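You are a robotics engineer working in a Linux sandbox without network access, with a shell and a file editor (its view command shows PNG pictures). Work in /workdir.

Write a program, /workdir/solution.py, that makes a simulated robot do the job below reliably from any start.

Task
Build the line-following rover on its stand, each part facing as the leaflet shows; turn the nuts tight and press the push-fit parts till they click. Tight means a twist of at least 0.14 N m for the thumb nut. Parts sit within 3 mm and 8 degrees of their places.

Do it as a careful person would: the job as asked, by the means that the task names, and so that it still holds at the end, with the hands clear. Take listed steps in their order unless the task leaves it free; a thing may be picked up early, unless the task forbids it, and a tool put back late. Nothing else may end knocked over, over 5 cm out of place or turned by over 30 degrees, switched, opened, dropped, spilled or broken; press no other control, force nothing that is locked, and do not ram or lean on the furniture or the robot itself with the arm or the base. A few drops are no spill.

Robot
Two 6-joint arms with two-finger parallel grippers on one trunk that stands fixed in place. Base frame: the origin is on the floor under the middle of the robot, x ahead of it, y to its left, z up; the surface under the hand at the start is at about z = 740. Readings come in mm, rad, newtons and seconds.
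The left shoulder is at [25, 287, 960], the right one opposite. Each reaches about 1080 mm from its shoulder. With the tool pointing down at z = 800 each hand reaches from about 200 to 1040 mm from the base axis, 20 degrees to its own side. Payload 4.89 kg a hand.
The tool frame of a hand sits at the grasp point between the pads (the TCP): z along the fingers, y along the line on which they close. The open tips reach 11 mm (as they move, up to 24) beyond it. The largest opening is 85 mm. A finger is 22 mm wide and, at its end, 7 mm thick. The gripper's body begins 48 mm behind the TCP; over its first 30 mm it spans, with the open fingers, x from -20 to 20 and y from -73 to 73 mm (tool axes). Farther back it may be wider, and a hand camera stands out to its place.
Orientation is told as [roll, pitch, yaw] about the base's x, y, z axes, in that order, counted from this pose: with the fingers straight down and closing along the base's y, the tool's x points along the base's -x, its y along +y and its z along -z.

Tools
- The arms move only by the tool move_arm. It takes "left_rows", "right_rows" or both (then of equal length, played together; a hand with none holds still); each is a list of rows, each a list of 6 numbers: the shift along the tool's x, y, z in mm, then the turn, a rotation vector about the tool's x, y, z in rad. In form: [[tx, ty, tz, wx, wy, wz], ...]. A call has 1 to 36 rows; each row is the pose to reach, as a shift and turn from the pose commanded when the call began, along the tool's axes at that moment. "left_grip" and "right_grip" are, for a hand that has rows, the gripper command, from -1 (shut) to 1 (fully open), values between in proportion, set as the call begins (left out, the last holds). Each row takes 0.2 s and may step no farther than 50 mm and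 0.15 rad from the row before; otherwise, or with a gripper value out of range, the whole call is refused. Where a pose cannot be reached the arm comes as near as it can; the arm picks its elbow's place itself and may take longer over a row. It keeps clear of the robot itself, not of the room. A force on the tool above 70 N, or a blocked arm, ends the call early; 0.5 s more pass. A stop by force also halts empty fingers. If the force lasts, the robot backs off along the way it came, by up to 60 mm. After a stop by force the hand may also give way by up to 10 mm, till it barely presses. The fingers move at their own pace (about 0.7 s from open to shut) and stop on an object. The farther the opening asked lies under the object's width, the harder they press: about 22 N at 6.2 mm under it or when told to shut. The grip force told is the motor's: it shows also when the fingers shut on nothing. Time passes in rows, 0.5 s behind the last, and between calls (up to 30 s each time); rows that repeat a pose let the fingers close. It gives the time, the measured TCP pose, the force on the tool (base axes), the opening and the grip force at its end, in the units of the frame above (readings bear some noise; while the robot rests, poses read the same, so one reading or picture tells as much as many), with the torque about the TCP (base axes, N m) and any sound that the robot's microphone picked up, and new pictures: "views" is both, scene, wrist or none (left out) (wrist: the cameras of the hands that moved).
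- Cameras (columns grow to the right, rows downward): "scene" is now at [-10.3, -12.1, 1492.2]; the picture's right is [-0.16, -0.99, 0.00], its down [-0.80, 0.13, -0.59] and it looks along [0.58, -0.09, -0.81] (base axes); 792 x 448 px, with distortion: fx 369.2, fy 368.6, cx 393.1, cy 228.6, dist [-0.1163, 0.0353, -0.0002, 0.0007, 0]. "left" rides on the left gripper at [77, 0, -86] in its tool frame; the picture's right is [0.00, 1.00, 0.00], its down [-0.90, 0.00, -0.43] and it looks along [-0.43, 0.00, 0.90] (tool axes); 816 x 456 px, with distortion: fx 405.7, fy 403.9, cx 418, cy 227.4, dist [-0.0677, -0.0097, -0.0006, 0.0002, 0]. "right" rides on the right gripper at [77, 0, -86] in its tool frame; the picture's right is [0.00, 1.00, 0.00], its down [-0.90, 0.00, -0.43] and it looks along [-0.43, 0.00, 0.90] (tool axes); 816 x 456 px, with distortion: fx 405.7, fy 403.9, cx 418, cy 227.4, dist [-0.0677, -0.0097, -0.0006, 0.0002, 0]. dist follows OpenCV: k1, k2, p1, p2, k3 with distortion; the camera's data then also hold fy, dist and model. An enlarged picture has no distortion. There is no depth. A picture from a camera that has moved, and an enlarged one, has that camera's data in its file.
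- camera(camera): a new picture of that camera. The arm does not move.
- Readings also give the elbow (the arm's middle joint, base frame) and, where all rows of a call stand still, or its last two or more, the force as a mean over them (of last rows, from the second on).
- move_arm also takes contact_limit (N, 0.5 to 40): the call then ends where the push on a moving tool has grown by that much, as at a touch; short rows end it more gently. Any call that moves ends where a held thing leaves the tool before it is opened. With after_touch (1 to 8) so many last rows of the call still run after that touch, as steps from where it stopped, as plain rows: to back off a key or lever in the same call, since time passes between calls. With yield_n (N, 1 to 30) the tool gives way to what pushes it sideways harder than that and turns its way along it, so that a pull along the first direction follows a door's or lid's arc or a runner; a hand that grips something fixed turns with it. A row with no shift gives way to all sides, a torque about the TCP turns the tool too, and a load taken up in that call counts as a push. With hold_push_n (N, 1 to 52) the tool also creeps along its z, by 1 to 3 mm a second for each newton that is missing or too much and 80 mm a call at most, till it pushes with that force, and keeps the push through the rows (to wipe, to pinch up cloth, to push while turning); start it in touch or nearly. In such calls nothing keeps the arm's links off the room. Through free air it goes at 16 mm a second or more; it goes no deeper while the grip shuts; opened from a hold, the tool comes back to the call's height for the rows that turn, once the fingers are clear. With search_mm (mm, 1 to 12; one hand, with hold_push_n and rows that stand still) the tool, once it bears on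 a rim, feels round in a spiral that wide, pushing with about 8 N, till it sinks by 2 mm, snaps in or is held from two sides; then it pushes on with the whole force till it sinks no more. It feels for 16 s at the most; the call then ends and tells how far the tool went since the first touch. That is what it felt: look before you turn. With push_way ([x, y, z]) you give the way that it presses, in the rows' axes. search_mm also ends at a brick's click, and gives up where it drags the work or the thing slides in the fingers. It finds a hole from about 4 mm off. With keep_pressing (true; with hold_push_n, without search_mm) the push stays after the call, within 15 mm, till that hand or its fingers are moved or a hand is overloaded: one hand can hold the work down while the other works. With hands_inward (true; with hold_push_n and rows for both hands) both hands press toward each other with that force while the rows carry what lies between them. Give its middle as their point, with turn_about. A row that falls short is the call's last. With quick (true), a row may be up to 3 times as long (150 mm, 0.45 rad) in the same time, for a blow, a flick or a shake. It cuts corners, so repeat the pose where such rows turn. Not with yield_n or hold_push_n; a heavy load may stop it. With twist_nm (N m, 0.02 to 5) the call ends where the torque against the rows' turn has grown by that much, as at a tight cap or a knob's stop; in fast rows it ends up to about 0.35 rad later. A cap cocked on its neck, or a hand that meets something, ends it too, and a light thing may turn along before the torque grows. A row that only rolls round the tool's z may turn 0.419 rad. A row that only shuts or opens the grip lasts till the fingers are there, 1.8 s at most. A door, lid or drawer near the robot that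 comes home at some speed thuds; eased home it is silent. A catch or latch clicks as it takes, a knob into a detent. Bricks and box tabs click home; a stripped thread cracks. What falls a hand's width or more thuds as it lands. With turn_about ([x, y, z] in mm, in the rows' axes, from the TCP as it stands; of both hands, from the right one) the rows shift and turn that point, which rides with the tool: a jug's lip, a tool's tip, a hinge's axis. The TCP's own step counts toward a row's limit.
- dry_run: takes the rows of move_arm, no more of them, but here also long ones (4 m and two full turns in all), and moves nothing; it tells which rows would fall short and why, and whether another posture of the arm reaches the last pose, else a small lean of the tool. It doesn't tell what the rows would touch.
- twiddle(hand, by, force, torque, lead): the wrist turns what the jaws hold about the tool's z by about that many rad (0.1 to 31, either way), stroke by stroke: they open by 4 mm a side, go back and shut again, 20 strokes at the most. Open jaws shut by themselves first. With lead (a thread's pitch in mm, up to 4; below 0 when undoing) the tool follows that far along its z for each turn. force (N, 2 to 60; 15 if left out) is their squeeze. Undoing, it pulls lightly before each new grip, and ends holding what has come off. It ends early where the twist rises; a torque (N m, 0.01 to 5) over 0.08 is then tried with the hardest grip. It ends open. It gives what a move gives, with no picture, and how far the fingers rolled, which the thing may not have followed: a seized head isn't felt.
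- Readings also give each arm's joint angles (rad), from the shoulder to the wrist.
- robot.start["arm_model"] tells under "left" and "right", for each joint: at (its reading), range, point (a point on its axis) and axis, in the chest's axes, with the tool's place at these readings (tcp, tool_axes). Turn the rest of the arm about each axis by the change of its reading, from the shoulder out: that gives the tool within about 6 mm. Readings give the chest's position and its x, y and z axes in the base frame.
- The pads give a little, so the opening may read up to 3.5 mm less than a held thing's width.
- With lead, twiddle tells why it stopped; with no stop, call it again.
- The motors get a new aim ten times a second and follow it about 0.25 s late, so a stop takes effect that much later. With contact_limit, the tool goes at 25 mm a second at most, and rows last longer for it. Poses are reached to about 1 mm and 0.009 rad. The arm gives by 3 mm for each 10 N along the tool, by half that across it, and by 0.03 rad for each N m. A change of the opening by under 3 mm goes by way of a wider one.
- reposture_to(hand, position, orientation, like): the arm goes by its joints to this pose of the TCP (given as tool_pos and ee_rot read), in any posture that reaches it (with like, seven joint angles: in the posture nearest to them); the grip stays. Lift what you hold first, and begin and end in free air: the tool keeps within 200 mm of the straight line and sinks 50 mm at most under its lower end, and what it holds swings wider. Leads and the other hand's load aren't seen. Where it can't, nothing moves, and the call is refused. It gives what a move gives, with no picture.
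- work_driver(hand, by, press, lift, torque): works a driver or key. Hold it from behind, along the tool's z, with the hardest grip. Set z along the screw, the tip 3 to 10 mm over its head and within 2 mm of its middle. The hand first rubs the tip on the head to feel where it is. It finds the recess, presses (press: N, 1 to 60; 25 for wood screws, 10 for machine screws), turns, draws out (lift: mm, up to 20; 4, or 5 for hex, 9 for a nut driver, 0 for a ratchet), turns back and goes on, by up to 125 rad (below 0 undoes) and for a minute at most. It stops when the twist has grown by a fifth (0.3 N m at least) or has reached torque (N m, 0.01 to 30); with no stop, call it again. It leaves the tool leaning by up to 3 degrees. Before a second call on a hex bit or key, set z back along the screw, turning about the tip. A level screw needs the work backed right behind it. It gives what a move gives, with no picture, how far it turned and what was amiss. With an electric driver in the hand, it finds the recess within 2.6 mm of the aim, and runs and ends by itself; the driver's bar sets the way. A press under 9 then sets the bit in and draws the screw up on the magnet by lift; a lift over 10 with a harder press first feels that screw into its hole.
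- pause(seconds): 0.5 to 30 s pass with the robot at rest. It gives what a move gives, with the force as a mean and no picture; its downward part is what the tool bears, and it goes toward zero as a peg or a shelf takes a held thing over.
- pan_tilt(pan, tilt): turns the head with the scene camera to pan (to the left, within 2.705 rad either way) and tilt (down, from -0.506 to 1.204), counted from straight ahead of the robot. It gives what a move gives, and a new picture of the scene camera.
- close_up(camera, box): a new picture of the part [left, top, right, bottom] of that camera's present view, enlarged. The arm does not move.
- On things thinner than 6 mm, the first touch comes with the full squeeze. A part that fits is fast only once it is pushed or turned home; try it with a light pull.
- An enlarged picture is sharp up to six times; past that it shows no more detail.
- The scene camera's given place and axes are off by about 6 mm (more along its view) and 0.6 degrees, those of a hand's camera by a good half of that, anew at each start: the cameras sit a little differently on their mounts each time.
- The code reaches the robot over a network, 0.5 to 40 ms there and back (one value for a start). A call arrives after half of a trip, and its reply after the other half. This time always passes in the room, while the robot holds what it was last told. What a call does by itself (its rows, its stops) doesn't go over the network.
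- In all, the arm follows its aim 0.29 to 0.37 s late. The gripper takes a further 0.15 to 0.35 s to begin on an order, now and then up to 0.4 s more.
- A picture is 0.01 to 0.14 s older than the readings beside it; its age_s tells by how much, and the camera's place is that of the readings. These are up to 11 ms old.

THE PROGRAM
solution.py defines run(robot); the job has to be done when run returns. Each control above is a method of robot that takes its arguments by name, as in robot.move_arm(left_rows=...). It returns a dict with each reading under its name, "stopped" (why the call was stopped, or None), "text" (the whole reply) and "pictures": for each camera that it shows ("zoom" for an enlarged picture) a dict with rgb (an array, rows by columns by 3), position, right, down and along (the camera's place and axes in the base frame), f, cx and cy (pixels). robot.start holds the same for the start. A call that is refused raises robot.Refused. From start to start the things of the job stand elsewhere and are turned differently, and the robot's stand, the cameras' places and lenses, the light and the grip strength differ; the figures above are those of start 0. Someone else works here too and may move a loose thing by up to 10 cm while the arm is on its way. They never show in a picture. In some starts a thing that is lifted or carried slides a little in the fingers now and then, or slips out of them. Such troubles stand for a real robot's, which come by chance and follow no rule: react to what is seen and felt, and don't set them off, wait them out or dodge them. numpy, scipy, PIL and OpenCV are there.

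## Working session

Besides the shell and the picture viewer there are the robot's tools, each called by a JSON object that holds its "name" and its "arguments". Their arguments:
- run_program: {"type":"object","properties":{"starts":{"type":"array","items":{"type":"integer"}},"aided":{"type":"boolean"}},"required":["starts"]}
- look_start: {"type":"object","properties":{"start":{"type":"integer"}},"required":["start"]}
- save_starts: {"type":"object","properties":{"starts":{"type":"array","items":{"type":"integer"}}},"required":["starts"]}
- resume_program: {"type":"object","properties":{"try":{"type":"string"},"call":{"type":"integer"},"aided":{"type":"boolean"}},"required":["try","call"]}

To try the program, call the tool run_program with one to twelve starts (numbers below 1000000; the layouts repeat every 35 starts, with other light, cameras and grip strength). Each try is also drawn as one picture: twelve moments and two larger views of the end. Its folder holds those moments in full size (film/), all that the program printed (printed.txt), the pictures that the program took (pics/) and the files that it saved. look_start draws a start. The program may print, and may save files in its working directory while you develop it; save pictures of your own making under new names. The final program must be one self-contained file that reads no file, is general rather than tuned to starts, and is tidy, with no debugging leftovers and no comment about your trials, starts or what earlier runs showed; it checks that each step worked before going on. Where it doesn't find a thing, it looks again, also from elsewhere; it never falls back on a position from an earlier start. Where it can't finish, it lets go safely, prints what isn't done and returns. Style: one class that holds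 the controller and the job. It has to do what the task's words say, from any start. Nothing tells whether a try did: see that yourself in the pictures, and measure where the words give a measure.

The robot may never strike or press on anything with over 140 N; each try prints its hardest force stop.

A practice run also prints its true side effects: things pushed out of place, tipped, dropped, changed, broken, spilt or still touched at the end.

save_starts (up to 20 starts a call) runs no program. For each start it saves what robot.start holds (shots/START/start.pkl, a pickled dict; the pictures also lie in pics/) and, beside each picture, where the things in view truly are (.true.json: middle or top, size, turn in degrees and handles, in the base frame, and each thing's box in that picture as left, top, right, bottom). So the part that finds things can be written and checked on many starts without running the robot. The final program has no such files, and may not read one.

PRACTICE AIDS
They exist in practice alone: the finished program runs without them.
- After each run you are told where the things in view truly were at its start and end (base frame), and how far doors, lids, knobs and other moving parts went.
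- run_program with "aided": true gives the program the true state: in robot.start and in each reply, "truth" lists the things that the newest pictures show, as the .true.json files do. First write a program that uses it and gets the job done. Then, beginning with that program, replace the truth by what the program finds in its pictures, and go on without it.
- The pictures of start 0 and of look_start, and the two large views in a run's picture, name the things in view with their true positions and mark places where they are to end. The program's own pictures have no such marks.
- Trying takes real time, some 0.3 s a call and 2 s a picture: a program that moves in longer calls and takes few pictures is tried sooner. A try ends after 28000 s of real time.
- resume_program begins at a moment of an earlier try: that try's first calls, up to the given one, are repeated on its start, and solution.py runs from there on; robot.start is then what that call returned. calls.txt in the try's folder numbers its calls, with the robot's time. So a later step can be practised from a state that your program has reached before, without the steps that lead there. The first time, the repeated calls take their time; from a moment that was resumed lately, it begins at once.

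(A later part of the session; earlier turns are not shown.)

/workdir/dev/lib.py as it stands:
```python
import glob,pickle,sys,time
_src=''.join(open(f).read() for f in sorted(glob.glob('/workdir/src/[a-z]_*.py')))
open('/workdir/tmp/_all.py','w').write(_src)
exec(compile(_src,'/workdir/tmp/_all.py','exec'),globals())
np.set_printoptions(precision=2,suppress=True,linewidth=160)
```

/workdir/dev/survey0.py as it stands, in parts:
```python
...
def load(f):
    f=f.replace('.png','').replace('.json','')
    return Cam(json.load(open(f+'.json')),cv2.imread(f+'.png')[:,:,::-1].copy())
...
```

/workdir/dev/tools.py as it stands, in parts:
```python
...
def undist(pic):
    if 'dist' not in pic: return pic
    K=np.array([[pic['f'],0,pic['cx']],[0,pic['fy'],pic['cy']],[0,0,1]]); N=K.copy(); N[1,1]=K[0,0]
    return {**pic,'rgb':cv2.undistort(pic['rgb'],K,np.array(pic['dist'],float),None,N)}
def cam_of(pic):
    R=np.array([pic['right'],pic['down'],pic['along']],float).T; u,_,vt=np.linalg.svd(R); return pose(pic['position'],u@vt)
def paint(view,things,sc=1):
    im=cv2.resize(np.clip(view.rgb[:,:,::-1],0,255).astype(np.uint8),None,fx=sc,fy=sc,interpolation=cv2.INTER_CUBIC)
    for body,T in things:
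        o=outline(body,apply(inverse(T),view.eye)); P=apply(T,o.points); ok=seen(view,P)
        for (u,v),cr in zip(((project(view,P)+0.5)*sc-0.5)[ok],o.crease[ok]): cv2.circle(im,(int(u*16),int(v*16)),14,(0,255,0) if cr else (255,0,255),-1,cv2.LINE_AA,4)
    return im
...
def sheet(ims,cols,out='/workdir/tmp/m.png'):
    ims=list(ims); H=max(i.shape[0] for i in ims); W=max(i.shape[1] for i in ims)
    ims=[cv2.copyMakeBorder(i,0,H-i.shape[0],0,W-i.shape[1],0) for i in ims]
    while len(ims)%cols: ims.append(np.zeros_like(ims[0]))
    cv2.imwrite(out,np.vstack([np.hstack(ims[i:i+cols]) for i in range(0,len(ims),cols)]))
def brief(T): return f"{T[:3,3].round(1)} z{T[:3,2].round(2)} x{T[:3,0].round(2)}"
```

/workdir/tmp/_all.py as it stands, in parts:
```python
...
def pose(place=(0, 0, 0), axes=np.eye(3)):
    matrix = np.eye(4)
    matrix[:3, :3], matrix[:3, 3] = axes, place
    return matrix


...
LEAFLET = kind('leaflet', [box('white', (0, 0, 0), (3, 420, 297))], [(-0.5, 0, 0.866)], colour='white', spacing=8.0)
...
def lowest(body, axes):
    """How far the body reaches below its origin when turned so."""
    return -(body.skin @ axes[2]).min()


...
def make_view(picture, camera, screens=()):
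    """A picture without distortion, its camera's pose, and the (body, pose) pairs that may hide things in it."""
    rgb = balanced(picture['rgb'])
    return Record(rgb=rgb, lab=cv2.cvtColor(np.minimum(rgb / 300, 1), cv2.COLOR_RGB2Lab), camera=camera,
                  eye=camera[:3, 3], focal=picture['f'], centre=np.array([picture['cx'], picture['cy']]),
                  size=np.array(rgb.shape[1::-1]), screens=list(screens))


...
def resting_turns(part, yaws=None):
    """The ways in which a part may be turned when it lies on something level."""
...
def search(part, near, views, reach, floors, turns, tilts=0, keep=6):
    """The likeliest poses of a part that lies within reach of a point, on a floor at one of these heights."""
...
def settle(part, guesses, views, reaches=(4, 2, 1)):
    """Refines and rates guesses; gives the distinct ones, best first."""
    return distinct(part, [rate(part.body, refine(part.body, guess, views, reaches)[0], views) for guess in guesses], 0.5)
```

View /workdir/tmp/m.png

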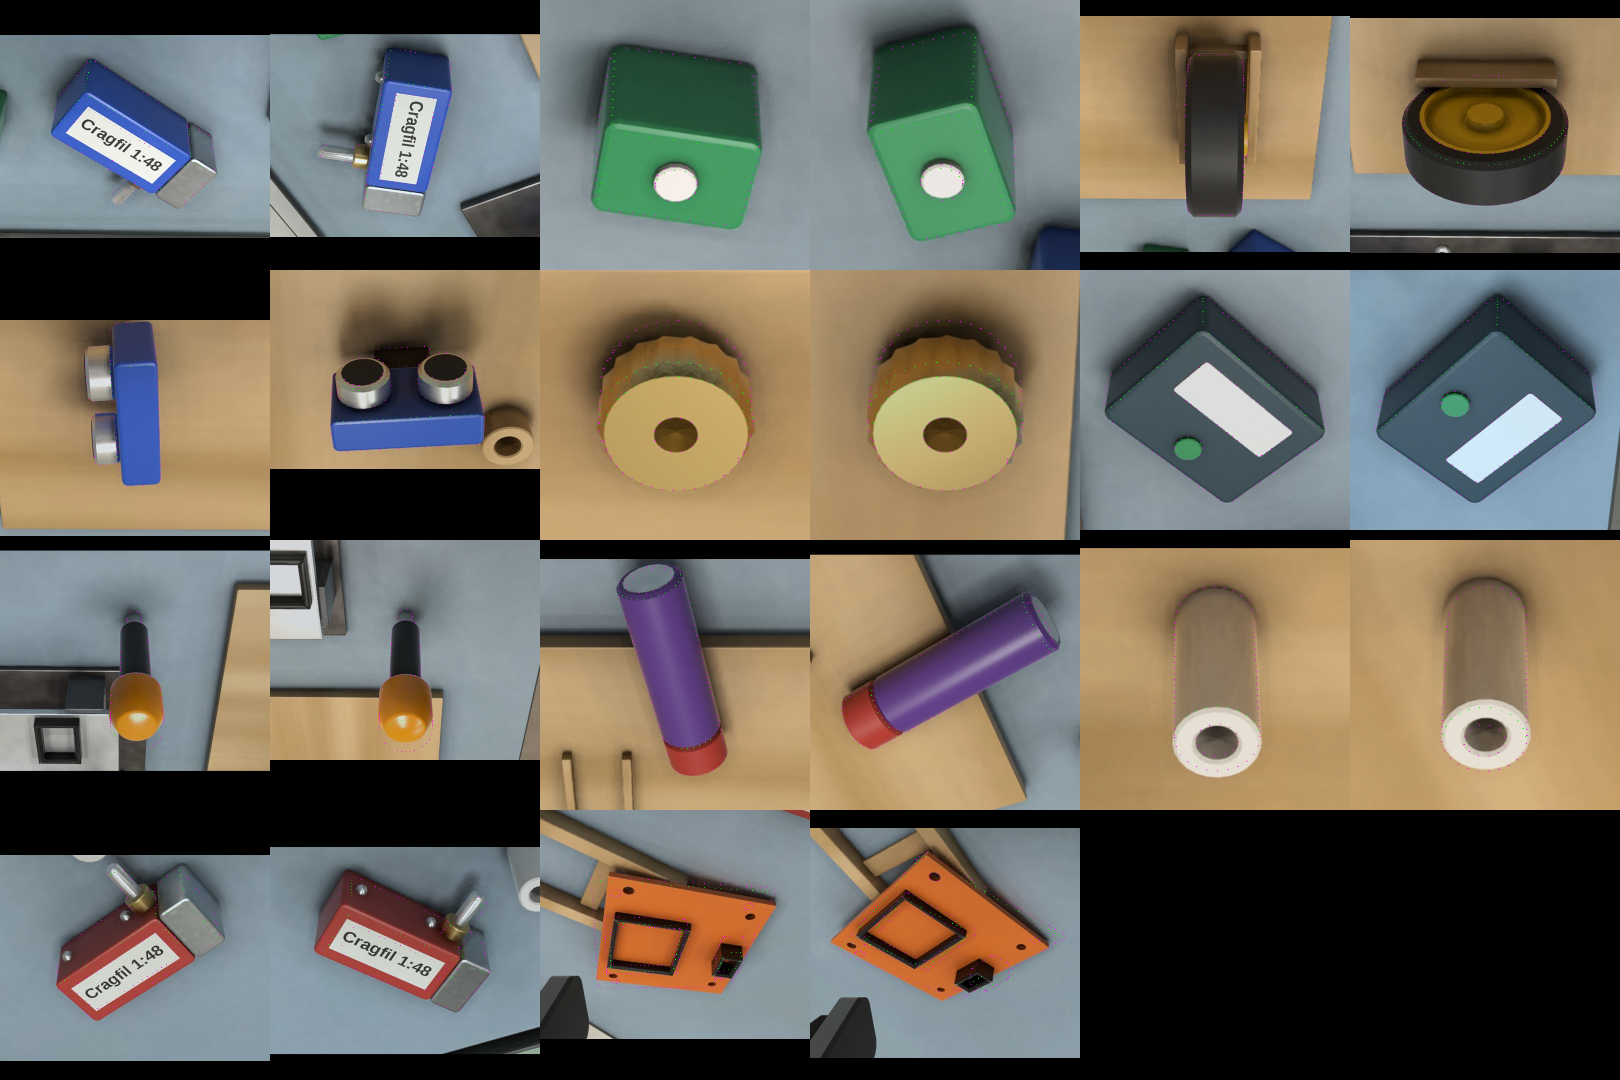

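```bash
cd /workdir && cat > tmp/t4.py <<'EOF'
exec(open('/workdir/dev/tools.py').read())
ims=[]
for s in (0,2,3,4,5,6,7,8):
    log=pickle.load(open(f'runs/006_start{s}/log.pkl','rb'))
    T=[t for e in log for t in (e['truth'] if isinstance(e['truth'],list) else (e['truth'] or {}).get('things',[]))]
    S=np.unique([t['centre'] for t in T if 'wheel' in t['name']],axis=0).mean(0)
    vs=[make_view(undist(e['pic']),cam_of(e['pic'])) for e in (log[0],)]
    t=time.time()
    g=search(LEAFLET,S+(260,-110,0),vs,130,[740],resting_turns(LEAFLET,np.arange(-0.6,0.61,0.1)),keep=1)
    r=settle(LEAFLET,g,vs,(20,10,5))[0]
    print(s,round(time.time()-t,1),brief(g[0]),brief(r.pose),round(r.share,2),r.pose[2,3]-lowest(LEAFLET.body,r.pose[:3,:3]))
    ims.append(paint(vs[0],[(LEAFLET.body,r.pose)])[:330,150:700])
sheet(ims,3)
EOF
python tmp/t4.py
```

```text
0 0.1 [840.7 -96.8 869.4] z[0.5  0.05 0.87] x[ 0.86  0.09 -0.5 ] [828.  -92.9 882.3] z[0.51 0.05 0.86] x[ 0.85  0.1  -0.51] 0.16 751.6121077871736
2 0.1 [854.6 -29.3 869.4] z[ 0.49 -0.1   0.87] x[ 0.85 -0.17 -0.5 ] [842.5 -27.  880.6] z[ 0.5  -0.13  0.85] x[ 0.82 -0.24 -0.52] 0.37 750.0794500401996
3 0.1 [1000.   -39.6  869.4] z[ 0.5  -0.    0.87] x[ 0.87 -0.   -0.5 ] [974.1 -39.2 882. ] z[0.47 0.03 0.88] x[ 0.88  0.02 -0.47] 0.16 746.1234810820665
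4 0.1 [ 953.6 -149.4  869.4] z[ 0.5  -0.05  0.87] x[ 0.86 -0.09 -0.5 ] [ 922.3 -142.3  892.6] z[ 0.52 -0.08  0.85] x[ 0.83 -0.17 -0.53] 0.14 760.7189300824649
5 0.1 [ 840.7 -216.4  869.4] z[0.49 0.1  0.87] x[ 0.85  0.17 -0.5 ] [ 830.3 -215.   878.5] z[0.51 0.08 0.86] x[ 0.84  0.16 -0.51] 0.09 747.4186757267204
6 0.2 [ 833.2 -176.3  869.4] z[ 0.5  -0.05  0.87] x[ 0.86 -0.09 -0.5 ] [ 834.1 -182.2  871.5] z[ 0.53 -0.04  0.85] x[ 0.85 -0.02 -0.53] 0.11 739.877273992757
7 0.1 [ 963.9 -138.6  869.4] z[ 0.5  -0.    0.87] x[ 0.87 -0.   -0.5 ] [ 952.3 -139.9  872.8] z[0.53 0.01 0.85] x[ 0.85  0.05 -0.52] 0.18 741.9863769168013
8 0.1 [ 866.5 -123.6  869.4] z[ 0.5  -0.    0.87] x[ 0.87 -0.   -0.5 ] [ 875.9 -129.   864. ] z[0.47 0.02 0.88] x[ 0.88  0.   -0.47] 0.12 729.27116933462
```

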